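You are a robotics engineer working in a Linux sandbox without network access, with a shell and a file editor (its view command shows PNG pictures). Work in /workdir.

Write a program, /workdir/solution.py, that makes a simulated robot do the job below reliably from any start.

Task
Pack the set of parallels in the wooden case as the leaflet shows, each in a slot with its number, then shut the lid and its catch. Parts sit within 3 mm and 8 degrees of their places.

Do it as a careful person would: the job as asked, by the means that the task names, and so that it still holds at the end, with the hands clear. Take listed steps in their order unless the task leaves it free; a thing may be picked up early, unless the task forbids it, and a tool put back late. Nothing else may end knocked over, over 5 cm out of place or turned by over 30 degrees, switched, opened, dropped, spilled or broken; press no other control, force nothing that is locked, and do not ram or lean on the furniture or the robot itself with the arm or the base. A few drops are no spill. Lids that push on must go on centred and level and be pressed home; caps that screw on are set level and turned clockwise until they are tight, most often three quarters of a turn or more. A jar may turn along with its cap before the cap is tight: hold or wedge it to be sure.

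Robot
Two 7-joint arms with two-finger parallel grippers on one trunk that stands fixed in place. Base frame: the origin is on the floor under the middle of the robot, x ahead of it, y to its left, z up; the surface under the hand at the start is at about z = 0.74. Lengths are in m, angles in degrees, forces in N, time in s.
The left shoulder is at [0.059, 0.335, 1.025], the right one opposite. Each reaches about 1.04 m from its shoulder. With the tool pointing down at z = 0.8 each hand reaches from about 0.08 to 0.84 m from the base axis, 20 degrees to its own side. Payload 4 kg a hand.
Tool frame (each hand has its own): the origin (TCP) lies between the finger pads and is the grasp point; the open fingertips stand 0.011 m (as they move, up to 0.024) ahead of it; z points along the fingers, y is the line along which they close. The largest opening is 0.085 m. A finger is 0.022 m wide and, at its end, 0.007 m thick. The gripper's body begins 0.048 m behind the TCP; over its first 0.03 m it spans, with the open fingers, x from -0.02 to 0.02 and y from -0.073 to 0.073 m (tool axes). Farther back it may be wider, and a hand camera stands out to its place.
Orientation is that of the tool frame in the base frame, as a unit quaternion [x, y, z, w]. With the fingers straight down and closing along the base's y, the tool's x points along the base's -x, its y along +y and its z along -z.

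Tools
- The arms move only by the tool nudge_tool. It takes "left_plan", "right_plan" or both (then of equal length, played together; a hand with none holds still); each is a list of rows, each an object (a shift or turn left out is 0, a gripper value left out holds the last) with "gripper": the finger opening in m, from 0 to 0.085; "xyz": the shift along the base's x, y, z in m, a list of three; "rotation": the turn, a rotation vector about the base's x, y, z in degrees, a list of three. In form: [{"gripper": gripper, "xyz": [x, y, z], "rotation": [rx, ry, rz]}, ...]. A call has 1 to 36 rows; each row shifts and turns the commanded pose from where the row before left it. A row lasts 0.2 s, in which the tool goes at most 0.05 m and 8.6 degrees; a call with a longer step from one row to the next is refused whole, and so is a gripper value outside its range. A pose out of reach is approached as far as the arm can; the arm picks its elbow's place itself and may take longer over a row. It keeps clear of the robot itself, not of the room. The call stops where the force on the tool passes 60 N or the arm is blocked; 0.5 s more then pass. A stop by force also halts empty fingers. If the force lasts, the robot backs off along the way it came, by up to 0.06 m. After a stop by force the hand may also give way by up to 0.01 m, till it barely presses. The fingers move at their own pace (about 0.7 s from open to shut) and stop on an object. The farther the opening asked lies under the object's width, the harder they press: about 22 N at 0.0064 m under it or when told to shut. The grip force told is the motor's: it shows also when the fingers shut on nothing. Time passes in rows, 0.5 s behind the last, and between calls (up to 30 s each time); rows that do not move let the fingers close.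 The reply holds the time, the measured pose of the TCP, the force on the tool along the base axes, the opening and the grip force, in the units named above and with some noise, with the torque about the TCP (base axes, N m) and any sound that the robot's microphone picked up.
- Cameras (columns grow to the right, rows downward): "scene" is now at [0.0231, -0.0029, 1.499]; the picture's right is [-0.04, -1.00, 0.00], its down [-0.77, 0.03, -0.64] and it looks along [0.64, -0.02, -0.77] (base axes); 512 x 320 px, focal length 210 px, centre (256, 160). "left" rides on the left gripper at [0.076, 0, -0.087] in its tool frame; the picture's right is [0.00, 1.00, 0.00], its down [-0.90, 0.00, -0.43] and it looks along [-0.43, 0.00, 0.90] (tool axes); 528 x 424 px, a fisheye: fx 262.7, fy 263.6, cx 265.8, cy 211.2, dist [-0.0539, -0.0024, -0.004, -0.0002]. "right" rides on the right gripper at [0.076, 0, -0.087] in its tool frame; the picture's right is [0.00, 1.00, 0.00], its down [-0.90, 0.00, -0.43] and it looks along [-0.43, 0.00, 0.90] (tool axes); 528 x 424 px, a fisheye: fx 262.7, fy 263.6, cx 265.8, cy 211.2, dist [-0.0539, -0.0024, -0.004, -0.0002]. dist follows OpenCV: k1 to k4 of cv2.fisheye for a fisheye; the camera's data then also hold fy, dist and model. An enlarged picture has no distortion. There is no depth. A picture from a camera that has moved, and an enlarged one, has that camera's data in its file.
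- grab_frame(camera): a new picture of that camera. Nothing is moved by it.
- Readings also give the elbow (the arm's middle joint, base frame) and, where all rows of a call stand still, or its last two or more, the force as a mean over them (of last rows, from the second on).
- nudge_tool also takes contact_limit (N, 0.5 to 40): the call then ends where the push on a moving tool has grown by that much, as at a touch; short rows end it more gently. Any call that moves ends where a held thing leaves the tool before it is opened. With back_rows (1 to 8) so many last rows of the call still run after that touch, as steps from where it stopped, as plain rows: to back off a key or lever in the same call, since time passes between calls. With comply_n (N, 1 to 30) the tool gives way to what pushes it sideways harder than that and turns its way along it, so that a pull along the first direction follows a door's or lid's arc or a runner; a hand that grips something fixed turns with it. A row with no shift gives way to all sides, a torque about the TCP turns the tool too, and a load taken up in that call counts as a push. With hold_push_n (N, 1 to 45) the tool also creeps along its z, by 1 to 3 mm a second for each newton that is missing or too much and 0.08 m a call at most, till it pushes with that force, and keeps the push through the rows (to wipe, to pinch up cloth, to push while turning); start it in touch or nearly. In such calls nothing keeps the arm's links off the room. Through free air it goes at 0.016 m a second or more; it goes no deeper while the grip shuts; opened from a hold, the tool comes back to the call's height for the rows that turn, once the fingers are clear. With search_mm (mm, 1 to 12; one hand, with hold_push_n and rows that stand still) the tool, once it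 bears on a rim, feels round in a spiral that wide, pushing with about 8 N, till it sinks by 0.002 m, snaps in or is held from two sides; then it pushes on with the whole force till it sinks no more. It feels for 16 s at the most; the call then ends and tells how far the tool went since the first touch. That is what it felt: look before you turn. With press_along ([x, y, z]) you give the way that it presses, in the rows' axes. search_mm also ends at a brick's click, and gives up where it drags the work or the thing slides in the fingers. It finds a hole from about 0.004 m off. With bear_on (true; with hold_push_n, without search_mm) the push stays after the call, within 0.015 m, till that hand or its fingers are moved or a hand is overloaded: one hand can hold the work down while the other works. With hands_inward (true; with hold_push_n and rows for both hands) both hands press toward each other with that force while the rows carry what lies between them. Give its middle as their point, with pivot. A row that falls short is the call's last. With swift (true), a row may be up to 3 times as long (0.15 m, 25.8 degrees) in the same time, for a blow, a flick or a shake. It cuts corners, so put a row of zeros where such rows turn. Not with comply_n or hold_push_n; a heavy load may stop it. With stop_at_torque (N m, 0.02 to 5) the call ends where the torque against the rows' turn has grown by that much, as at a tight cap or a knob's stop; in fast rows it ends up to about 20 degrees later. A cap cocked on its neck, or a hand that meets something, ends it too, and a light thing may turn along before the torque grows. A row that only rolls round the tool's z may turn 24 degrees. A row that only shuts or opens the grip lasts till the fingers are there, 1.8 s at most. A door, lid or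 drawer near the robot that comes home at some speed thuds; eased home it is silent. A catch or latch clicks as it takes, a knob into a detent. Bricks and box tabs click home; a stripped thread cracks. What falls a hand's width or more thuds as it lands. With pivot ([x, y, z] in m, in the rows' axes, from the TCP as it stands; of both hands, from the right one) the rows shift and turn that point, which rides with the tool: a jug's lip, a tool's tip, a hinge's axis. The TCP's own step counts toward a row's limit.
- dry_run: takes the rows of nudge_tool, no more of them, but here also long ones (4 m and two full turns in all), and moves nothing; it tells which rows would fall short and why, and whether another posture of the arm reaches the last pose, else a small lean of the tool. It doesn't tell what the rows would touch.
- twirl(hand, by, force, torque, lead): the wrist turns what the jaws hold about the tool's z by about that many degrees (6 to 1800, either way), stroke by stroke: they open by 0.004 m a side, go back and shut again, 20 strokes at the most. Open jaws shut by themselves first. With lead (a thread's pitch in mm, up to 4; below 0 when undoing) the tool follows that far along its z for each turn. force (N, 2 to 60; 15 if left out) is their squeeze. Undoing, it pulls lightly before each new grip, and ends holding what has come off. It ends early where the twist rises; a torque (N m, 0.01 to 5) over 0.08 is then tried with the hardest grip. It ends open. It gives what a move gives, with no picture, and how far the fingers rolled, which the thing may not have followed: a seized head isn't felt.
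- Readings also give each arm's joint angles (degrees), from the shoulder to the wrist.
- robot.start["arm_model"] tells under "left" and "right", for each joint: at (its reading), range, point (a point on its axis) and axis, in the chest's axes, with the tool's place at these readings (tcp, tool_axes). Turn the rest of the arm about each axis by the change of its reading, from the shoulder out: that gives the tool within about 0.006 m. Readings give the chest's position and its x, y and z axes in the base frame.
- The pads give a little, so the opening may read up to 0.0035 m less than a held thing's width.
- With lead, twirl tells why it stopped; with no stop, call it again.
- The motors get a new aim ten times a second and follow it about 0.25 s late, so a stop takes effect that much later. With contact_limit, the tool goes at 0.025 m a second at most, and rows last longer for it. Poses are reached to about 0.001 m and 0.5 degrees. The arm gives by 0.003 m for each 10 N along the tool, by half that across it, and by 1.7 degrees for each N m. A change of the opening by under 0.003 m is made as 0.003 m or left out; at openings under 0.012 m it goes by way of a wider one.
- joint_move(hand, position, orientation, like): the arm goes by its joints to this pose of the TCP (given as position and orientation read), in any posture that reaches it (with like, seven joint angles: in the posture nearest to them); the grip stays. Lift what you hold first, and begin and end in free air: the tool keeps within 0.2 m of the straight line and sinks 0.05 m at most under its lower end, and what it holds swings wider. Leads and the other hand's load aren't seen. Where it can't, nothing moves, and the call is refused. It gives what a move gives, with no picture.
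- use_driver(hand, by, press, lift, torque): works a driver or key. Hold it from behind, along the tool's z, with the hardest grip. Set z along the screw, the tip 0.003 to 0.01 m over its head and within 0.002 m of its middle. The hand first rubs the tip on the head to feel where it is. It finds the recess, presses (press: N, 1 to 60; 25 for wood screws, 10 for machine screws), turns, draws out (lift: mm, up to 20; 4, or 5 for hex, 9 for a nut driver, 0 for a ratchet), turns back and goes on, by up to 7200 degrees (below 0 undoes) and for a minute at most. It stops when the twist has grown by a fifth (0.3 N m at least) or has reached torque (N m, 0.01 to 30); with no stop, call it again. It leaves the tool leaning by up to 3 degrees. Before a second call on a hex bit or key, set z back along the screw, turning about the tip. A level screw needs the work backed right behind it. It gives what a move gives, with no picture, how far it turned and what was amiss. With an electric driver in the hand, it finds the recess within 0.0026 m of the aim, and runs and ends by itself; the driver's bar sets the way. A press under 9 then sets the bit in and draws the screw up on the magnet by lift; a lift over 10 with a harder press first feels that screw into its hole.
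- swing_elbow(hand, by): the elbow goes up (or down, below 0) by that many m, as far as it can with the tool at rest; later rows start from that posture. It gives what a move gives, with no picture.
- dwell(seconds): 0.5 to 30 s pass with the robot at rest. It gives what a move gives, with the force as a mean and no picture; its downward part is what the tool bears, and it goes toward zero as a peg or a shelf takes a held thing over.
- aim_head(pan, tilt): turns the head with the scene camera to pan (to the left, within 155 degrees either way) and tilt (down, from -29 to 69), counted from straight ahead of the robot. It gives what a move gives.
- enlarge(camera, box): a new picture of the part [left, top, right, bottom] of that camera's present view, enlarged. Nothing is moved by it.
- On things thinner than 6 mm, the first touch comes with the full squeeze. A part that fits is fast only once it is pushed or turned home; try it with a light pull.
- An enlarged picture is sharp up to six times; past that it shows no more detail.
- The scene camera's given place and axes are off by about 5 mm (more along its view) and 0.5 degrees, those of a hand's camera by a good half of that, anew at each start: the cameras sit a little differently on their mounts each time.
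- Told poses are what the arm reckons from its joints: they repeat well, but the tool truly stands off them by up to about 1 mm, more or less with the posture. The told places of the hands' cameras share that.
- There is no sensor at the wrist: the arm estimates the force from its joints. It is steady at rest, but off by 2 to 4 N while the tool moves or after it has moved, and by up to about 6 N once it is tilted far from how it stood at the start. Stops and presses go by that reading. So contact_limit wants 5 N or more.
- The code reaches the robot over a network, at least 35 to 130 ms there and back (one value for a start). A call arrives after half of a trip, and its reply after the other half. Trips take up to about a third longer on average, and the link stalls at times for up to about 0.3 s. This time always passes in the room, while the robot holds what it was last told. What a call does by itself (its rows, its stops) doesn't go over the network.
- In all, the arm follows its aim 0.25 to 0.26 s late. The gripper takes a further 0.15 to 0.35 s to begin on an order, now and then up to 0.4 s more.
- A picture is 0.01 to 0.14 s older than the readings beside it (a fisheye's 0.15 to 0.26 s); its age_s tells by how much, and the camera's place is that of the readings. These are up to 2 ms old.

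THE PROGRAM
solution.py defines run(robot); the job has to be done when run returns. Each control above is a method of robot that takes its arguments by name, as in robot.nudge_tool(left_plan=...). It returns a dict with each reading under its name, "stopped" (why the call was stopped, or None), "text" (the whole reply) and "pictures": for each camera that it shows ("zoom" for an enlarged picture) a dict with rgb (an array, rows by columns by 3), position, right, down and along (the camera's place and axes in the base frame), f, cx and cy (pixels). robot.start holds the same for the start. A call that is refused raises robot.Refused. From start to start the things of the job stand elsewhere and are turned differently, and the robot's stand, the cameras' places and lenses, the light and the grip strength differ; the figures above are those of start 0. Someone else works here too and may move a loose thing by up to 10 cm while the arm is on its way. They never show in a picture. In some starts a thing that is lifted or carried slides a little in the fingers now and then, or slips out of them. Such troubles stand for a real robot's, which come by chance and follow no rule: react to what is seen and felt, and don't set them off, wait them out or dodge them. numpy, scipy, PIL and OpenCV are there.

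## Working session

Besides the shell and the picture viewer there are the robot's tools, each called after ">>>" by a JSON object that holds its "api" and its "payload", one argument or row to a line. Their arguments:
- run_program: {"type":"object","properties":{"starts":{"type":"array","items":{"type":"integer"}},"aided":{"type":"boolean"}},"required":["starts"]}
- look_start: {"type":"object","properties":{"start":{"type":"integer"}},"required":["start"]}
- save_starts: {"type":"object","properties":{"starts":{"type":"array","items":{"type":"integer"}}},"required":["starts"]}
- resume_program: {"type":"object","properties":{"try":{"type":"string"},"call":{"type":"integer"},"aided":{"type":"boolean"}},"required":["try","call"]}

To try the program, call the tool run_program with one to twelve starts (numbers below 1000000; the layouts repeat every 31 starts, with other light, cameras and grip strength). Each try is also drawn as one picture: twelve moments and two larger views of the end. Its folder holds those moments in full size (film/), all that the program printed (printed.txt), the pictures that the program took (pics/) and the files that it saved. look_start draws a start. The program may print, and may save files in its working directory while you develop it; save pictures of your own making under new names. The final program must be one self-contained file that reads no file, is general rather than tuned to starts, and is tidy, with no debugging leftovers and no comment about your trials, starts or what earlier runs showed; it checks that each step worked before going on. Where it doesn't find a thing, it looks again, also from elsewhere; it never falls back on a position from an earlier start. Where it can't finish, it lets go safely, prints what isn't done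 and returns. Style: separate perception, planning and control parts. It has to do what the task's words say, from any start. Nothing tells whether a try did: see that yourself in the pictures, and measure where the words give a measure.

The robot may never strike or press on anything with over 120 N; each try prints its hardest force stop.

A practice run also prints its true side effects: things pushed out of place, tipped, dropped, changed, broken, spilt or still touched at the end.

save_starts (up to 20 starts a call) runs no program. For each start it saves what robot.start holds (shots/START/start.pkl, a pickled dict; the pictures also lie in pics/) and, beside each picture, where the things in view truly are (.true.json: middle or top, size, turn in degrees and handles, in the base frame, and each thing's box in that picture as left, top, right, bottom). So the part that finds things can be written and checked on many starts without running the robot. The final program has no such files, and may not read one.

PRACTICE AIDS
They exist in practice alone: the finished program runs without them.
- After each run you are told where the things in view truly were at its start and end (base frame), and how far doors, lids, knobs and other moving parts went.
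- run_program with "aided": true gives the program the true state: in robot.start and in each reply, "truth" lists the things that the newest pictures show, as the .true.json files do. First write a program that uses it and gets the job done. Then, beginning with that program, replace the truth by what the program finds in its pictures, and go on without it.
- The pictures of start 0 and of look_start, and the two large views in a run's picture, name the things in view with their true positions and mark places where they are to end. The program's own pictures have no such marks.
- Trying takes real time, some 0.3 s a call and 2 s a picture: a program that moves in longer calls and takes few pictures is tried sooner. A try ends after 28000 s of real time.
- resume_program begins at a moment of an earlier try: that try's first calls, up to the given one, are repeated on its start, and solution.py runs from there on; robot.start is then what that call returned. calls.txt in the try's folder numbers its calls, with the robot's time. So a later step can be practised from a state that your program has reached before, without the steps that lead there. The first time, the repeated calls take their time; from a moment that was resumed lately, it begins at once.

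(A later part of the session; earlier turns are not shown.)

```bash
cd /workdir; ls; ls src dev runs | head -120; wc -l src/*
```

```text
__pycache__
dev
pics
runs
shots
solution.py
src
start0
dev:
build.sh
exp1.py
exp2.py
exp3.py
exp4.py
explore_base.py
geo.py
layouts.py
lib.py
log.py
metro.py
mont.py
names.py
odd.py
sim.py
vs.py
vv.py

runs:
003_start22
004_start0
005_start5
006_start21
007_start19
007_start5
007_start7
008_start21
009_start28
010_start28
011_start0
011_start12
011_start13
011_start16
011_start23
011_start7
012_start12
013_start12
013_start34
013_start36
013_start37
013_start40
013_start41
013_start42
013_start43
013_start45
013_start46
013_start49
013_start51

src:
00_head.py
10_see.py
12_see_parts.py
20_plan.py
22_plan_moves.py
30_arm.py
40_survey.py
50_pack.py
  191 src/00_head.py
  254 src/10_see.py
  167 src/12_see_parts.py
  212 src/20_plan.py
  187 src/22_plan_moves.py
  122 src/30_arm.py
  116 src/40_survey.py
   90 src/50_pack.py
 1339 total
```

```bash
cd /workdir; cat src/00_head.py src/10_see.py
```

```text
"""Packs a set of parallels into its wooden case, then shuts the lid and its catch.

The order is the leaflet's: oilstone and oil bottle, then the parallels from the tallest
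pair (at the hinge) to the lowest, then the lid, then the catch.

The file has four parts: what is known of the things, perception, planning and control.
Lengths are in metres and angles in radians, but for the rows sent to the robot.
"""
import heapq
import itertools
from dataclasses import dataclass, field, replace
from functools import cached_property

import cv2
import numpy as np
from scipy.optimize import least_squares
from scipy.spatial.transform import Rotation

MM = 0.001
DEG = np.pi / 180
UP = np.array([0.0, 0.0, 1.0])


class Trouble(Exception):
    """A step did not work."""


# ======================================================================================
# The things and the robot
# ======================================================================================
TABLE_Z = 0.74

# The case's frame: origin in the middle of the insert's top, x along the slots, y to the hinge.
CASE_HALF, INSERT_HALF = np.array([137.3, 97.3]) * MM, np.array([124.6, 89.7]) * MM
CASE_HEIGHT = 28 * MM
INSERT_Z = TABLE_Z + CASE_HEIGHT
RECESS_DEPTH = 8 * MM
SLOT_X, SLOT_PITCH, SLOT_LENGTH, SLOT_WIDTH = 73.9 * MM, 22 * MM, 101.5 * MM, 4.8 * MM
SIZES = (46, 42, 38, 34, 30, 26, 22, 18)                # the slots' numbers, from the hinge on
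SLOT_Y = {size: (3.5 - row) * SLOT_PITCH for row, size in enumerate(SIZES)}
POCKET_Y, POCKET_SIZE = -27.9 * MM, (17.7 * MM, 72.2 * MM)
HOLE_Y, HOLE_RADIUS = 52 * MM, 11.8 * MM
ARROW_SIZE = (6.4 * MM, 7.0 * MM)                       # the triangles beside each number
ARROWS = np.array([[side * SLOT_X + end * 21 * MM, y - 9 * MM, 0.0]
                   for side in (-1, 1) for end in (-1, 1) for y in SLOT_Y.values()])
HINGE = np.array([0.0, 99.0, 0.3]) * MM
LID_OPEN, LID_LENGTH, LID_DEPTH, LID_WALL = 100 * DEG, 196.5 * MM, 48 * MM, 7.5 * MM
HASP_PIVOT = np.array([198.7, 18.0]) * MM               # along the lid, and up from its rim
HASP_LENGTH, HASP_WIDTH, HASP_LIP = 38 * MM, 26 * MM, 12 * MM

RACK_SIZE, RACK_FLOOR_Z = np.array([264.0, 70.0, 15.0]) * MM, TABLE_Z + 7 * MM
LEAFLET_HEIGHT, LEAFLET_LEAN = 0.305, 30 * DEG
CAP_HEIGHT, BOTTLE_SHOULDER = 13.5 * MM, 16.5 * MM      # both down from the oil bottle's top

UPPER_ARM, FOREARM, WRIST_TO_TCP = 0.4208, 0.3143, 0.3095
FINGER_WIDTH, FULL_OPENING = 22 * MM, 85 * MM
CAMERA_PLACE = np.array([0.0763, 0.0, -0.0866])         # in the tool's frame
CAMERA_AXES = np.array([[0.0, -0.9026, -0.4305], [1.0, 0.0, 0.0], [0.0, -0.4305, 0.9026]])


def unit(v):
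    return v / np.linalg.norm(v, axis=-1, keepdims=True)


def wrap(angle, period=2 * np.pi):
    return (angle + period / 2) % period - period / 2


def turn(vector):
    """The rotation matrix of a rotation vector, or of several."""
    return Rotation.from_rotvec(vector).as_matrix()


def azimuth(v):
    return np.arctan2(v[..., 1], v[..., 0])


def heading(angle):
    return np.array([np.cos(angle), np.sin(angle), 0.0])


@dataclass
class Frame:
    """A rigid frame: its origin, and its axes as columns."""
    p: np.ndarray
    R: np.ndarray = field(default_factory=lambda: np.eye(3))

    @staticmethod
    def level(x, y, z, yaw=0.0):
        return Frame(np.array([x, y, z], float), turn(yaw * UP))

    @property
    def yaw(self):
        return azimuth(self.R[:, 0])

    def __call__(self, points):
        return self.p + np.asarray(points) @ self.R.T

    def local(self, points):
        return (np.asarray(points) - self.p) @ self.R

    def __matmul__(self, other):
        return Frame(self(other.p), self.R @ other.R)

    def inverse(self):
        return Frame(-self.p @ self.R, self.R.T)

    def shifted(self, by):
        return Frame(self.p + by, self.R)

    def turned(self, vector, about):
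        spin = turn(vector)
        return Frame(about + spin @ (self.p - about), spin @ self.R)


@dataclass
class Box:
    frame: Frame
    half: np.ndarray

    @staticmethod
    def spanning(frame, low, high):
        low, high = np.array(low, float), np.array(high, float)
        return Box(frame @ Frame((low + high) / 2), (high - low) / 2)

    def grown(self, by):
        return Box(self.frame, self.half + by)

    def distance(self, points):
        d = np.abs(self.frame.local(points)) - self.half
        return np.linalg.norm(np.maximum(d, 0), axis=-1) + np.minimum(d.max(axis=-1), 0)

    def points(self, step=np.inf):
        """Its corners, or points all through it."""
        ticks = [np.linspace(-h, h, int(2 * h / step) + 2) for h in self.half]
        return self.frame(np.array(list(itertools.product(*ticks))))


@dataclass(frozen=True)
class Kind:
    """A kind of part. Its frame has the origin in the middle of its top, and x along it."""
    name: str
    size: tuple             # length, width and height
    top: tuple              # length and width of the top face
    seats: tuple            # x, y and turn of its places in the case
    is_round: bool = False

    @property
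    def height(self):
        return self.size[2]

    def box(self, frame):
        return Box(frame @ Frame(-self.height / 2 * UP), np.array(self.size) / 2)

    def seat(self, k):
        x, y, yaw = self.seats[k]
        return Frame.level(x, y, self.height - RECESS_DEPTH, yaw)


STONE = Kind('oilstone', (70 * MM, 16 * MM, 20 * MM), (70 * MM, 16 * MM), ((0, POCKET_Y, np.pi / 2),))
BOTTLE = Kind('oil bottle', (22 * MM, 22 * MM, 42 * MM), (12.4 * MM, 12.4 * MM), ((0, HOLE_Y, 0),), True)
PARALLELS = {size: Kind(f'{size} mm parallel', (100 * MM, 4 * MM, size * MM), (100 * MM, 4 * MM),
                        ((-SLOT_X, y, 0), (SLOT_X, y, 0)))
             for size, y in SLOT_Y.items()}


@dataclass(eq=False)
class Part:
    kind: Kind
    frame: Frame
    seat: int = None        # which of its kind's seats it is packed in

    def box(self):
        return self.kind.box(self.frame)


def case_box(case):
    return Box.spanning(case, np.r_[-CASE_HALF, -CASE_HEIGHT], np.r_[CASE_HALF, 0])


def lid_frame(case, angle):
    """The lid opened by `angle`: origin on the hinge, axes like the case's when it is shut."""
    return case @ Frame(HINGE, turn([-angle, 0.0, 0.0]))


def tip_reach(opening):
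    """How far the fingertips stand ahead of the TCP; they swing back as the fingers open."""
    link, out = 57.2 * MM, opening / 2 - 5 * MM
    return 24 * MM - 0.93 * (link - np.sqrt(link ** 2 - out ** 2))


# ======================================================================================
# Perception
# ======================================================================================
class View:
    """One picture with its camera, which sits off its told place by the frame `mount`."""

    def __init__(self, picture, mount=None, tint=None):
        self.picture, self.rgb = picture, picture['rgb']
        axes = np.array([picture['right'], picture['down'], picture['along']]).T
        self.told = Frame(np.array(picture['position']), Rotation.from_matrix(axes).as_matrix())
        self.camera = self.told if mount is None else self.told @ mount
        self.focal = np.array([picture['f'], picture.get('fy', picture['f'])])
        self.centre = np.array([picture['cx'], picture['cy']]) - 0.5
        self.lens = picture['dist'] if picture.get('model') == 'fisheye' else None
        self.tint = tint

    def pixels(self, seen):
        """The pixels of points given in the camera's frame."""
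        if self.lens is None:
            return self.centre + self.focal * seen[..., :2] / np.maximum(seen[..., 2:], 1e-4)
        off = np.linalg.norm(seen[..., :2], axis=-1, keepdims=True) + 1e-9
        angle = np.minimum(np.arctan2(off, seen[..., 2:]), 1.4)
        bent = angle * np.polyval(np.r_[self.lens[::-1], 1.0], angle ** 2)
        return self.centre + self.focal * bent * seen[..., :2] / off

    def project(self, points):
        return self.pixels(self.camera.local(points))

    def shows(self, points, border=2):
        pixels = self.project(points)
        size = np.array(self.rgb.shape[1::-1])
        return np.all((pixels > border) & (pixels < size - 1 - border), axis=-1)

    def sample(self, image, points):
        """An image of this view at a two-dimensional array of points; zero outside it."""
        return cv2.remap(image, self.project(points).astype(np.float32), None, cv2.INTER_LINEAR)

    def colours(self, points):
        return self.sample(self.rgb.astype(np.float32), points)

    @cached_property
    def slopes(self):
        """The products xx, xy and yy of how the colours change along x and y of the picture."""
        rgb = cv2.GaussianBlur(np.log(self.rgb.astype(np.float32) + 25), (0, 0), 1.1)
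        y, x = np.gradient(rgb, axis=(0, 1))
        return np.dstack([(a * b).mean(axis=-1) for a, b in ((x, x), (x, y), (y, y))])

    def edges(self, points, along):
        """How clearly, from 0 to 1, an edge runs through the points in the given directions."""
        u, v = np.moveaxis(unit(self.project(points + MM * along) - self.project(points) + 1e-9), -1, 0)
        xx, xy, yy = np.moveaxis(self.sample(self.slopes, points), -1, 0)
        astray = np.clip(u * u * xx + 2 * u * v * xy + v * v * yy, 0, xx + yy)
        slope = np.maximum(np.sqrt(xx + yy - astray) - np.sqrt(astray), 0)
        return slope / (slope + 0.06)


class Patch:
    """A rectangle in a frame's xy plane, as a grid on which pictures are laid flat."""

    def __init__(self, frame, half, step):
        self.frame, self.step = frame, step
        self.count = np.round(np.array(half) / step).astype(int)
        x, y = np.meshgrid(*[np.arange(-n, n + 1) * step for n in self.count])
        self.xy = np.stack([x, y], axis=-1)
        self.points = frame(np.stack([x, y, 0 * x], axis=-1))

    def point(self, column, row):
        return self.frame(np.r_[(np.array([column, row]) - self.count) * self.step, 0.0])


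def brightness(rgb):
    return np.log(rgb.mean(axis=-1) + 12.0).astype(np.float32)


def peak(scores):
    """The height of a score map's peak, and its column and row to a fraction of a cell."""
    row, column = np.unravel_index(np.argmax(scores), scores.shape)
    place = []
    for line, k in ((scores[row], column), (scores[:, column], row)):
        inner = 0 < k < len(line) - 1
        bend = 2 * line[k] - line[k - 1] - line[k + 1] if inner else 0.0
        place.append(k + (0.5 * (line[k + 1] - line[k - 1]) / bend if bend > 0 else 0.0))
    return scores[row, column], place


def spread(mask, cells):
    return cv2.dilate(mask.astype(np.uint8), np.ones((2 * cells + 1,) * 2, np.uint8)) > 0


# ---- fitting outlines -----------------------------------------------------------------
# An outline is an array of [point, direction of the edge there], in a thing's own frame.
def trace(lines, count):
    """The outline along some straight lines, each given by its two ends."""
    start, end = np.array(lines, float).swapaxes(0, 1)
    along = unit(end - start)
    points = np.linspace(start + MM * along, end - MM * along, count, axis=1)
    return np.stack(np.broadcast_arrays(points, along[:, None]), axis=2).reshape(-1, 2, 3)


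def sides(corners):
    return list(zip(corners, np.roll(corners, 1, axis=0)))


def rectangle(x, y):
    return np.array([[x, y, 0], [-x, y, 0], [-x, -y, 0], [x, -y, 0]])


def climb(score, size):
    """The best of a few numbers of about unit spread, by differential evolution from zero."""
    random = np.random.default_rng(0)
    xs = random.normal(0, 1.3, (1500, size)) * (random.random((1500, size)) < 0.6)
    scores = score(xs)
    for step in 0.4 * 0.78 ** np.arange(18):
        best = np.argsort(-scores)[:40]
        a, b, c = xs[random.choice(best, (3, 350))]
        young = np.where(random.random(a.shape) < 0.7, a, b) + random.random((350, 1)) ** 2 * (b - c)
        young += random.normal(0, step, a.shape) * (random.random(a.shape) < 0.5)
        xs, scores = np.vstack([xs[best], young]), np.r_[scores[best], score(young)]
    return xs[np.argmax(scores)]


def fit_outline(views, outlines, frame, freedom):
    """The frame near the given one that lays the outlines on the pictures' edges.

    `freedom` says how far it is likely off: three shifts and three turns in its own axes.
    Also returned is how clearly each point of the outlines then shows.
    """
    outlines = [o[view.shows(frame(o[:, 0]))] for view, o in zip(views, outlines)]
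    if min(len(o) for o in outlines) < 8:
        return frame, np.zeros(1)

    def support(xs):
        origins = frame(xs[:, None, :3] * freedom[:3])
        axes = (frame.R @ turn(xs[:, 3:] * freedom[3:])).transpose(0, 2, 1)
        return np.hstack([view.edges(origins + o[:, 0] @ axes, o[:, 1] @ axes)
                          for view, o in zip(views, outlines)])

    x = climb(lambda xs: support(xs).mean(axis=1) - 0.015 * np.log1p(xs ** 2).sum(axis=1), 6)
    fitted = frame @ Frame(x[:3] * freedom[:3], turn(x[3:] * freedom[3:]))
    log(fit=(outlines, fitted, support(x[None])[0]))
    return fitted, support(x[None])[0]


def leeway(x, y, z, roll, pitch, yaw):
    """A freedom for a fit, from millimetres and degrees."""
    return np.array([x * MM, y * MM, z * MM, roll * DEG, pitch * DEG, yaw * DEG])


# ---- the case -------------------------------------------------------------------------
def case_patterns(step):
    """The open case from above: the shades of its insert, and where it is of wood."""
    fine = Patch(Frame(np.zeros(3)), (CASE_HALF + 10 * MM) // step * step, step / 4)
    x, y = np.abs(fine.xy[..., 0]), fine.xy[..., 1]
    shade = np.ones(x.shape, np.float32)
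    for slot_y in SLOT_Y.values():
        shade[(np.abs(x - SLOT_X) < 24 * MM) & (np.abs(y - slot_y + 8.3 * MM) < 2.8 * MM)] = 0.8
        shade[(np.abs(x - SLOT_X) < SLOT_LENGTH / 2) & (np.abs(y - slot_y) < SLOT_WIDTH / 2)] = 0
    shade[(x < POCKET_SIZE[0] / 2) & (np.abs(y - POCKET_Y) < POCKET_SIZE[1] / 2)] = 0
    shade[np.hypot(x, y - HOLE_Y) < HOLE_RADIUS] = 0
    wood = (x < CASE_HALF[0]) & (y > -CASE_HALF[1]) & (np.abs(fine.xy) > INSERT_HALF).any(axis=-1)
    return [cv2.GaussianBlur(np.float32(pattern), (0, 0), 2.5)[::4, ::4] for pattern in (shade, wood)]


def match_case(view, around, half, yaws, step):
    """The best place for the open case near a frame, and how well it fits (up to 1)."""
    shade, wood = case_patterns(step)
    inner = (slice(int(20 * MM / step), -int(20 * MM / step)),) * 2
    patch = Patch(around, (half, half), step)
    rgb = view.colours(patch.points)
    light, warmth = brightness(rgb), np.log((rgb[..., 0] + 12) / (rgb[..., 2] + 12))
    flat = np.dstack([np.clip(light - cv2.GaussianBlur(light, (0, 0), 20 * MM / step), -0.6, 0.3),
                      np.clip(warmth - view.tint[0] + view.tint[1], 0.4, 0.8)]).astype(np.float32)
    noise = np.random.default_rng(0).normal(0, 0.01, flat.shape).astype(np.float32)
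    middle, best = tuple(patch.count.astype(float)), (-1.0, None)
    for yaw in yaws:
        turned = noise + cv2.warpAffine(flat, cv2.getRotationMatrix2D(middle, yaw / DEG, 1),
                                        light.shape, borderValue=(0.0, 0.4))
        score, place = peak(cv2.matchTemplate(turned[inner][..., 0], shade[inner], cv2.TM_CCOEFF_NORMED)
                            + cv2.matchTemplate(turned[..., 1], wood, cv2.TM_CCOEFF_NORMED))
        if score / 2 > best[0]:
            shift = (np.array(place) + np.array(wood.shape[::-1]) // 2 - patch.count) * step
            best = score / 2, around @ Frame.level(0, 0, 0, yaw) @ Frame(np.r_[shift, 0.0])
    return best


def find_case(view):
    """The open case anywhere on the bench, or None."""
    bench = Frame.level(0.65, 0.0, INSERT_Z)
    _, rough = match_case(view, bench, 0.47, np.arange(0, 360, 3) * DEG, 3 * MM)
    yaws = [side + k * DEG for side in (0, np.pi) for k in range(-3, 4)]
    score, case = match_case(view, rough, 0.2, yaws, 1.5 * MM)
    return case if score > 0.4 else None


def case_outline():
    """The printed triangles, with two points on each side, and the border of the insert."""
    width, height = ARROW_SIZE
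    arrow = np.array([[-width / 2, -height / 3, 0], [width / 2, -height / 3, 0], [0, 2 * height / 3, 0]])
    return np.vstack([trace(sides(place + arrow), 5).reshape(3, 5, 2, 3)[:, 1::2].reshape(-1, 2, 3)
                      for place in ARROWS] + [trace(sides(rectangle(*INSERT_HALF)), 20)])


def refine_case(view, case, near):
    """The case's frame to a few tenths of a millimetre around a point of it, or None."""
    about = Frame(case.local(near) * [1, 1, 0])
    outline = case_outline() - [about.p, np.zeros(3)]
    level = Frame(np.r_[case.p[:2], INSERT_Z], case.R)
    fitted, support = fit_outline([view], [outline], level @ about, leeway(2, 2, 0.4, 0, 0, 0.6))
    return fitted @ about.inverse() if np.sum(support > 0.3) >= 25 else None


def find_arrows(view, case, search):
    """Which of the insert's printed triangles show near their places, and at which pixels."""
    step, (width, height) = 0.2 * MM, ARROW_SIZE
    fine = Patch(Frame(np.zeros(3)), (4.6 * MM, 4.8 * MM), step / 4)
    rise = fine.xy[..., 1] / height + 1 / 3 + 0.1
    inside = (rise > 0) & (np.abs(fine.xy[..., 0]) < width / 2 * (1 - rise))
    pattern = cv2.GaussianBlur(np.float32(~inside), (0, 0), 6)[::4, ::4]
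    mask = np.float32(spread(inside, 16) & (rise < 0.95))[::4, ::4]
    lift = np.array([0.0, 0.1 * height, 0.0])
    found, pixels = [], []
    for k in np.flatnonzero(view.shows(case(ARROWS), border=12)):
        patch = Patch(case @ Frame(ARROWS[k] + lift), fine.count * fine.step + search, step)
        flat = view.colours(patch.points).mean(axis=-1)
        scores = cv2.matchTemplate(flat, pattern, cv2.TM_CCOEFF_NORMED, mask=mask)
        score, place = peak(np.nan_to_num(scores, nan=0.0, posinf=0.0, neginf=0.0))
        if score > 0.82 and 0 < min(place) and max(place) < len(scores) - 1:
            middle = patch.point(*(place + np.array(pattern.shape[::-1]) // 2))
            found.append(k)
            pixels.append(view.project(middle - case.R @ lift))
    return np.array(found, int), np.array(pixels).reshape(-1, 2)


def fit_mount(views, cases):
    """How a hand's camera sits off its told place, from views of the case at several turns."""
    arrows = [find_arrows(view, case, 1.5 * MM) for view, case in zip(views, cases)]
    doubt = np.concatenate([[3 * MM] * 3, [0.3 * DEG] * 3, [0.1] * 3,
                            np.tile([0.5 * MM] * 3 + [0.08 * DEG] * 3, len(views))])

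    def frames(x):
        x = x * doubt
        case = cases[0] @ Frame.level(x[6], x[7], INSERT_Z - cases[0].p[2], x[8])
        strays = [Frame(stray[:3], turn(stray[3:])) for stray in x[9:].reshape(-1, 6)]
        return Frame(x[:3], turn(x[3:6])), case, strays

    def misses(x):
        mount, case, strays = frames(x)
        seen = [view.pixels((view.told @ stray @ mount).local(case(ARROWS[found]))) - pixels
                for view, stray, (found, pixels) in zip(views, strays, arrows)]
        return np.r_[np.concatenate(seen).ravel() / 0.3, x]

    return frames(least_squares(misses, np.zeros(len(doubt))).x)[:2]
```

```bash
cd /workdir; cat src/12_see_parts.py src/20_plan.py
```

```text
# ---- the bench and the loose parts ----------------------------------------------------
def hues(rgb):
    """How red and how blue colours are against their green."""
    rgb = np.log(np.asarray(rgb, np.float32) + 12)
    return rgb[..., [0, 2]] - rgb[..., 1:2]


def bench_tint(view):
    """The hue of the green bench top in this camera; all other hues are told from it."""
    hue = hues(view.rgb).reshape(-1, 2)
    return np.median(hue[(hue[:, 0] < -0.15) & (hue[:, 1] < 0)], axis=0)


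def blobs(mask, least):
    count, labels, stats, _ = cv2.connectedComponentsWithStats(mask.astype(np.uint8))
    return [labels == k for k in range(1, count) if stats[k, cv2.CC_STAT_AREA] >= least]


class BenchMap:
    """A picture laid flat on the bench, without the parts of it that the case takes up."""
    STEP = 1.5 * MM

    def __init__(self, view, case):
        self.view = view
        self.patch = Patch(Frame.level(0.67, 0.0, TABLE_Z), (0.42, 0.66), self.STEP)
        lid = Box.spanning(lid_frame(case, LID_OPEN), [-CASE_HALF[0], -LID_LENGTH - HASP_LENGTH, 0],
                           [CASE_HALF[0], 0, LID_DEPTH])
        hidden = np.zeros(view.rgb.shape[:2], np.uint8)
        for box in (case_box(case), lid):
            outline = view.project(box.grown(4 * MM).points(0.03)).astype(np.int32)
            cv2.fillConvexPoly(hidden, cv2.convexHull(outline), 1)
        pixels = view.project(self.patch.points).astype(np.float32)
        rgb = view.colours(self.patch.points)
        self.seen = (cv2.remap(hidden, pixels, None, cv2.INTER_NEAREST) == 0) & (rgb.max(axis=-1) > 45)
        self.red, self.blue = np.moveaxis(cv2.blur(hues(rgb), (2, 2)) - view.tint, -1, 0)
        self.green = self.seen & (np.hypot(self.red, self.blue) < 0.13)
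        self.light = brightness(rgb) - np.median(brightness(rgb)[self.green])

    def on_green(self, blob):
        """The share of green in what shows around a blob."""
        around = spread(blob, 10) & ~spread(blob, 4) & self.seen & (self.blue < 0.4)
        return self.green[around].mean() if around.any() else 0.0

    def raised(self, points, height):
        """Where the sight lines to points of the bench pass at a height above it."""
        eye = self.view.camera.p
        return points + (eye - points) * height / (eye[2] - TABLE_Z)

    def rectangle(self, blob, height):
        """A blob as a level rectangle at that height: its frame, length and width."""
        points = self.raised(self.patch.points[blob], height)
        middle, sides, angle = cv2.minAreaRect(points[:, :2].astype(np.float32))
        yaw = wrap((angle + (90 if sides[0] < sides[1] else 0)) * DEG, np.pi)
        return Frame.level(*middle, TABLE_Z + height, yaw), max(sides), min(sides)

    def slant(self, frame):
        sight = frame.p - self.view.camera.p
        return np.linalg.norm(sight[:2]) / -sight[2]

    def racks(self):
        """The blue racks, each with a mark for how well it shows."""
        blue = ~spread(~spread(self.seen & (self.blue > 0.45), 8), 8)
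        for blob in blobs(blue, 4000):
            frame, length, width = self.rectangle(blob, RACK_SIZE[2])
            miss = abs(length - RACK_SIZE[0]) + abs(width - RACK_SIZE[1])
            if miss < 0.06 and self.on_green(blob) > 0.4:
                yield 1 - 10 * miss - 0.3 * self.slant(frame), frame

    def stones(self):
        orange = self.seen & (self.red > 0.7) & (self.blue < -0.1) & (self.blue > -0.65)
        for blob in blobs(orange, 250):
            frame, length, width = self.rectangle(blob, STONE.height / 2)
            if 0.055 < length < 0.1 and width < 0.055 and self.on_green(blob) > 0.5:
                yield (1 - 10 * abs(length - STONE.size[0]) - 0.5 * self.slant(frame),
                       frame.shifted(STONE.height / 2 * UP))

    def bottles(self):
        cap = self.seen & (self.red > 0.8) & (self.red + 2 * self.blue > 0.62)
        for blob in blobs(cap, 18):
            frame, length, _ = self.rectangle(blob, BOTTLE.height - 5 * MM)
            near = spread(blob, 10) & ~blob
            amber = np.sum(near & (self.red > 0.55) & (self.blue < -0.45))
            if length < 0.03 and amber > 8 and self.on_green(blob) > 0.35:
                yield 1 - 0.5 * self.slant(frame), Frame(frame.p + 5 * MM * UP)

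    def top(self):
        """Points of the bench that show green."""
        return self.patch.points[~spread(~self.green, 4)][:, :2]

    def leaflet(self, bench):
        """The two ends of the foot of the leaflet, where it stands on the bench, or None."""
        paper = self.seen & (self.light > 0.25) & (np.hypot(self.red - 0.35, self.blue - 0.08) < 0.2)
        paper &= bench.distance(self.patch.points) < 0
        paper = ~spread(~spread(spread(~spread(~paper, 3), 3), 6), 6)
        sheets = blobs(paper, 2500)
        if not sheets:
            return None
        points = self.patch.points[max(sheets, key=np.sum)]
        foot = points[points[:, 0] < points[:, 0].min() + 0.03]
        return foot.min(axis=0), foot.max(axis=0)


def block_outline(size, eye):
    """The edges of those faces of a block that an eye sees."""
    half, lines = np.array(size) / 2, {}
    middle = -half[2] * UP
    for axis, sign in itertools.product(range(3), (1, -1)):
        u, v = np.delete(np.diag(half), axis, axis=0)
        centre = middle + sign * half[axis] * np.eye(3)[axis]
        corners = centre + rectangle(1, 1)[:, :2] @ [u, v]
        if sign * unit(eye - centre)[axis] * np.abs(unit(eye - centre)) @ (u + v) > 0.2 * MM or \
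                sign * unit(eye - centre)[axis] > 0.3:
            lines.update({tuple((a + b).round(6)): (a, b) for a, b in sides(corners)})
    return trace(list(lines.values()), 9)


def bottle_outline(height, eye):
    """The rims and the flanks of the oil bottle that an eye sees."""
    cap, body = BOTTLE.top[0] / 2, BOTTLE.size[0] / 2
    outward = np.array([heading(a * DEG) for a in range(0, 360, 15)])
    parts = []
    for radius, depth, whole in ((cap, 0, eye[2] > 0), (cap, CAP_HEIGHT, False),
                                 (body, BOTTLE_SHOULDER, eye[2] > 0), (body, height, eye[2] < -height)):
        rim = np.stack([radius * outward - depth * UP, np.cross(UP, outward)], axis=1)
        parts.append(rim[whole | (outward @ eye > radius)])
    if np.linalg.norm(eye[:2]) > 0.3 * np.linalg.norm(eye):
        across = unit(np.cross(UP, eye))
        parts.append(trace([(s * r * across - a * UP, s * r * across - b * UP) for s in (1, -1)
                            for r, a, b in ((cap, 0, CAP_HEIGHT), (body, BOTTLE_SHOULDER, height))], 5))
    return np.vstack(parts)


def fit_part(views, kind, frame, freedom, sunk=0.0):
    """A part's frame near the given one, and how clearly it shows there, from 0 to 1."""
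    height, eyes = kind.height - sunk, [frame.local(view.camera.p) for view in views]
    outlines = [bottle_outline(height, eye) if kind.is_round
                else block_outline((*kind.size[:2], height), eye) for eye in eyes]
    fitted, support = fit_outline(views, outlines, frame, freedom)
    return fitted, support.mean()


def find_parallels(view, rack):
    """The parallels that stand across a rack, each known by the height of its top."""
    kind, step = PARALLELS[34], 0.5 * MM
    around = Frame.level(*rack.p[:2], RACK_FLOOR_Z + kind.height, rack.yaw + np.pi / 2)
    fine = Patch(around, np.array(kind.top) / 2 + 4 * MM, step)
    pattern = np.float32((np.abs(fine.xy) < np.array(kind.top) / 2).all(axis=-1))
    places = Patch(around, (12 * MM, RACK_SIZE[0] / 2 + 10 * MM), step)
    flat = view.colours(Patch(around, (fine.count + places.count) * step, step).points).mean(axis=-1)
    scores = cv2.matchTemplate(flat, cv2.GaussianBlur(pattern, (0, 0), 1.0), cv2.TM_CCOEFF_NORMED)
    parts = []
    while scores.max() > 0.45:
        _, (column, row) = peak(scores)
        scores[max(int(row) - 20, 0):int(row) + 21] = 0
        sight, fits = places.point(column, row) - view.camera.p, []
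        for kind in PARALLELS.values():
            top = view.camera.p + sight * (RACK_FLOOR_Z + kind.height - view.camera.p[2]) / sight[2]
            top += around.R[:, 0] * (around.local(around.p) - around.local(top))[0]
            frame, clear = fit_part([view], kind, Frame(top, around.R), leeway(3, 0.5, 0.3, 0, 0, 0.7))
            fits.append((clear, Part(kind, frame)))
        log(rackfit=fits)
        clear, part = max(fits, key=lambda fit: fit[0])
        if clear > 0.3:
            parts.append(part)
    return parts


# ======================================================================================
# Planning
# ======================================================================================
# A pose is [x, y, z, yaw, lean x, lean y]: the TCP, the way the camera stands out from an
# upright tool, and the way and angle by which the fingers then swing out of the vertical.
FINGERS_DOWN = np.diag([1.0, -1.0, -1.0])
CLEARANCE = 20 * MM


def pose_axes(poses):
    poses = np.atleast_2d(poses)
    zero = np.zeros(len(poses))
    lean = turn(np.c_[poses[:, 5], -poses[:, 4], zero])
    return lean @ turn(np.c_[zero, zero, poses[:, 3]]) @ FINGERS_DOWN


def pose_frame(pose):
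    return Frame(np.array(pose[:3]), pose_axes(pose)[0])


def frame_pose(frame, near_yaw):
    along = frame.R[:, 2]
    lean = along[:2] / np.sinc(np.arccos(np.clip(-along[2], -1, 1)) / np.pi)
    yaw = azimuth(turn([-lean[1], lean[0], 0.0]) @ frame.R[:, 0])
    return np.r_[frame.p, near_yaw + wrap(yaw - near_yaw), lean]


def pose_distance(a, b):
    d = np.asarray(b) - a
    return (np.linalg.norm(d[..., :3], axis=-1) + 0.06 * np.abs(d[..., 3])
            + 0.15 * np.linalg.norm(d[..., 4:], axis=-1))


def between(a, b, step=0.012):
    return np.linspace(a, b, int(pose_distance(a, b) / step) + 2)


def lid_boxes(case, angle):
    """The hollow lid and the hasp that stands out from its front."""
    lid, x, y, z = lid_frame(case, angle), CASE_HALF[0], -LID_LENGTH, LID_DEPTH
    spans = [([-x, y, z - LID_WALL], [x, 0, z]), ([-x, y, 0], [x, y + LID_WALL, z]),
             ([-x, -LID_WALL, 0], [x, 0, z]), ([-x, y, 0], [LID_WALL - x, 0, z]),
             ([x - LID_WALL, y, 0], [x, 0, z]),
             ([-HASP_WIDTH / 2, y - HASP_LENGTH - 3 * MM, 8 * MM], [HASP_WIDTH / 2, y, 30 * MM])]
    return [Box.spanning(lid, low, high) for low, high in spans]


def hand_balls(opening):
    """The gripper, its camera and the wrist as balls [x, y, z, radius] in the tool's frame."""
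    g, tip = opening / 2 / MM, tip_reach(opening) / MM
    balls = []
    for s in (-1, 1):
        for x in (-7.5, 0, 7.5):
            balls += [[x, s * (g + 3.5), tip - z, 3.5] for z in (3.5, 12, 22, 33)]
        balls += [[0, s * (g + 6), tip - z, 8] for z in (13, 23, 33)]
        knuckle = np.array([50 + 0.25 * g, -71 - 0.3 * g])
        for t in np.linspace(0, 1, 6):
            y, z = (1 - t) * np.array([g + 10, tip - 48]) + t * knuckle
            balls += [[x, s * y, z, 12] for x in (-6, 6)]
        balls += [[x, s * (8 + 0.4 * g), -45, 10] for x in (-10, 10)]
        balls += [[50, s * y, -160, 22] for y in (10, 30)]
    balls += [[0, 0, -z, 41] for z in (90, 115, 135)]
    balls += [[0, 0, -z, 48] for z in (170, 200, 230, 260, 290, 315)]
    balls += [[84, 0, -100, 21], [60, 0, -118, 14]]
    return np.array(balls) * MM


class Reach:
    """Where one arm can put its tool, with the elbow held up, and what it would touch there."""

    def __init__(self, shoulder):
        self.shoulder = np.array(shoulder)

    def outward(self, point):
        return azimuth(np.asarray(point)[..., :3] - self.shoulder)

    def pose(self, frame):
        return frame_pose(frame, self.outward(frame.p))

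    def joints(self, poses, axes):
        wrist = poses[:, :3] - WRIST_TO_TCP * axes[:, :, 2]
        span = np.linalg.norm(wrist - self.shoulder, axis=1, keepdims=True)
        along = (wrist - self.shoulder) / span
        foot = np.minimum((UPPER_ARM ** 2 - FOREARM ** 2 + span ** 2) / (2 * span), UPPER_ARM)
        rise = np.sqrt(UPPER_ARM ** 2 - foot ** 2)
        return self.shoulder + foot * along + rise * unit(UP - along * along[:, 2:]), wrist

    def slack(self, poses):
        """The least room to a joint's end; 1 is ample, and below 0 is too near."""
        poses = np.atleast_2d(poses)
        axes = pose_axes(poses)
        elbow, wrist = self.joints(poses, axes)
        x, y, z = np.einsum('ni,nij->jn', unit(wrist - elbow), axes)
        bend, roll = np.arccos(np.clip(z, -1, 1)), np.arctan2(y, x)
        span = np.linalg.norm(wrist - self.shoulder, axis=1)
        wound = np.abs(poses[:, 3] - self.outward(wrist))
        return np.min([(0.724 - span) / 0.03, (span - 0.28) / 0.03, (112 * DEG - bend) / (10 * DEG),
                       (bend - 15 * DEG) / (10 * DEG), (160 * DEG - np.abs(roll)) / (20 * DEG),
                       (170 * DEG - wound) / (20 * DEG)], axis=0)

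    def clearance(self, poses, balls, boxes):
        """The least distance of the hand's balls, and of the arm, from the boxes (to 40 mm)."""
        poses = np.atleast_2d(poses)
        axes = pose_axes(poses)
        elbow, wrist = self.joints(poses, axes)
        share = np.linspace(0, 1, 7)[:, None]
        hand = poses[:, None, :3] + balls[:, :3] @ axes.transpose(0, 2, 1)
        arm = np.concatenate([elbow[:, None] + share * (end - elbow)[:, None]
                              for end in (wrist, self.shoulder)], axis=1)
        least = np.full(len(poses), 40 * MM)
        for points, radii in ((hand, balls[:, 3]), (arm, np.full(arm.shape[1], 55 * MM))):
            middles = points.mean(axis=0)
            sizes = np.linalg.norm(points - middles, axis=-1).max(axis=0) + radii
            for box in boxes:
                near = box.distance(middles) < sizes + 40 * MM
                if near.any():
                    gaps = box.distance(points[:, near]) - radii[near]
                    least = np.minimum(least, gaps.min(axis=1))
        return least

    def leaned(self, pose):
        """The pose with the least lean away from the shoulder that the arm reaches."""
        out = heading(self.outward(pose))[:2]
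        poses = np.array([np.r_[pose[:4], lean * DEG * out] for lean in range(0, 50, 5)])
        slack = self.slack(poses)
        return poses[np.argmax(np.minimum(slack, 0.4))]


def find_route(reach, start, goal, balls, boxes):
    """Poses that lead from start to goal clear of the boxes, by a lazily checked roadmap."""
    ends = np.array([start, goal])
    room = np.minimum(reach.clearance(ends, balls, boxes) - 1.5 * MM, CLEARANCE)
    slack = np.minimum(reach.slack(ends) - 0.15, 0.0)
    nodes, free, random = [start, goal], {}, np.random.default_rng(1)

    def is_free(i, j):
        if (i, j) not in free:
            poses = between(nodes[i], nodes[j])
            near = pose_distance(ends[:, None], poses[None])
            needed = np.minimum((room[:, None] + 0.12 * near).min(axis=0), CLEARANCE)
            least = min([slack[k] for k in (i, j) if k < 2], default=0.0)
            free[i, j] = (reach.slack(poses).min() >= least
                          and np.all(reach.clearance(poses, balls, boxes) >= needed))
        return free[i, j]

    def shortest():
        poses = np.array(nodes)
        to_goal = pose_distance(poses, goal)
        queue, done = [(to_goal[0], 0.0, (0,))], set()
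        while queue:
            _, cost, path = heapq.heappop(queue)
            if path[-1] in done or (len(path) > 1 and not is_free(*path[-2:])):
                continue
            if path[-1] == 1:
                return [nodes[k] for k in path[1:]]
            done.add(path[-1])
            costs = cost + pose_distance(poses, nodes[path[-1]]) + 0.03
            for k in set(range(len(nodes))) - done:
                heapq.heappush(queue, (costs[k] + to_goal[k], costs[k], path + (k,)))
        return None

    if is_free(0, 1):
        return [goal]
    extra = [end + np.r_[0, 0, up, 0, 0, 0] for end in ends for up in (0.03, 0.07, 0.14, 0.25)]
    for spread in (0.08, 0.14, 0.2):
        for _ in range(70):
            pose = start + random.random() * (goal - start)
            pose[:2] += random.normal(0, spread, 2)
            pose[2] = random.uniform(TABLE_Z + 0.12, TABLE_Z + 0.38)
            pose[3] += random.normal(0, 3 * spread)
            extra.append(reach.leaned(pose))
        extra = np.array(extra)
        usable = (reach.slack(extra) > 0) & (reach.clearance(extra, balls, boxes) > CLEARANCE)
        nodes.extend(extra[usable])
        route, extra = shortest(), []
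        if route:
            return route
    raise Trouble('no clear way for the arm')


def in_sight(eye, points, boxes):
    """Whether no box lies between the eye and the points."""
    share = np.linspace(0, 0.97, 60)[:, None, None]
    line = eye + share * (np.atleast_2d(points) - eye)
    return all(box.distance(line).min() > 2 * MM for box in boxes)


def vantages(reach, now, points, height, balls, boxes, screens, yaws=None):
    """Poses from which the hand's camera looks down on the points, the handiest first."""
    points = np.atleast_2d(points)
    middle = points.mean(axis=0)
    out = reach.outward(middle)
    yaws = out + np.arange(-150, 151, 30) * DEG if yaws is None else yaws
    shifts = [np.zeros(3)] + [0.25 * height * heading(a * DEG) for a in range(0, 360, 60)]
    poses, costs = [], []
    for yaw, lean, shift, more in itertools.product(yaws, range(0, 41, 10), shifts, (1, 1.3, 1.7)):
        eye = middle + shift + more * height * UP
        poses.append(np.r_[eye, out + wrap(yaw - out), lean * DEG * heading(out)[:2]])
        costs.append(0.003 * lean + 1.5 * np.linalg.norm(shift) + 0.4 * (more - 1))
    poses = np.array(poses)
    eyes, axes = poses[:, :3].copy(), pose_axes(poses)
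    poses[:, :3] -= axes @ CAMERA_PLACE
    rays = unit((points[None] - eyes[:, None]) @ (axes @ CAMERA_AXES))
    unhidden = (rays[..., 2] > np.cos(52 * DEG)) & (np.abs(rays[..., 1] + 0.24) < 0.42)
    costs = np.array(costs) + 0.3 * pose_distance(now, poses) + 0.5 * (1 - unhidden.mean(axis=1))
    usable = np.flatnonzero((reach.slack(poses) > 0.2) & (unhidden.mean(axis=1) > 0.6))
    for k in usable[np.argsort(costs[usable])]:
        if (reach.clearance(poses[k], balls, boxes)[0] > CLEARANCE
                and in_sight(eyes[k], points, screens)):
            yield poses[k]
```

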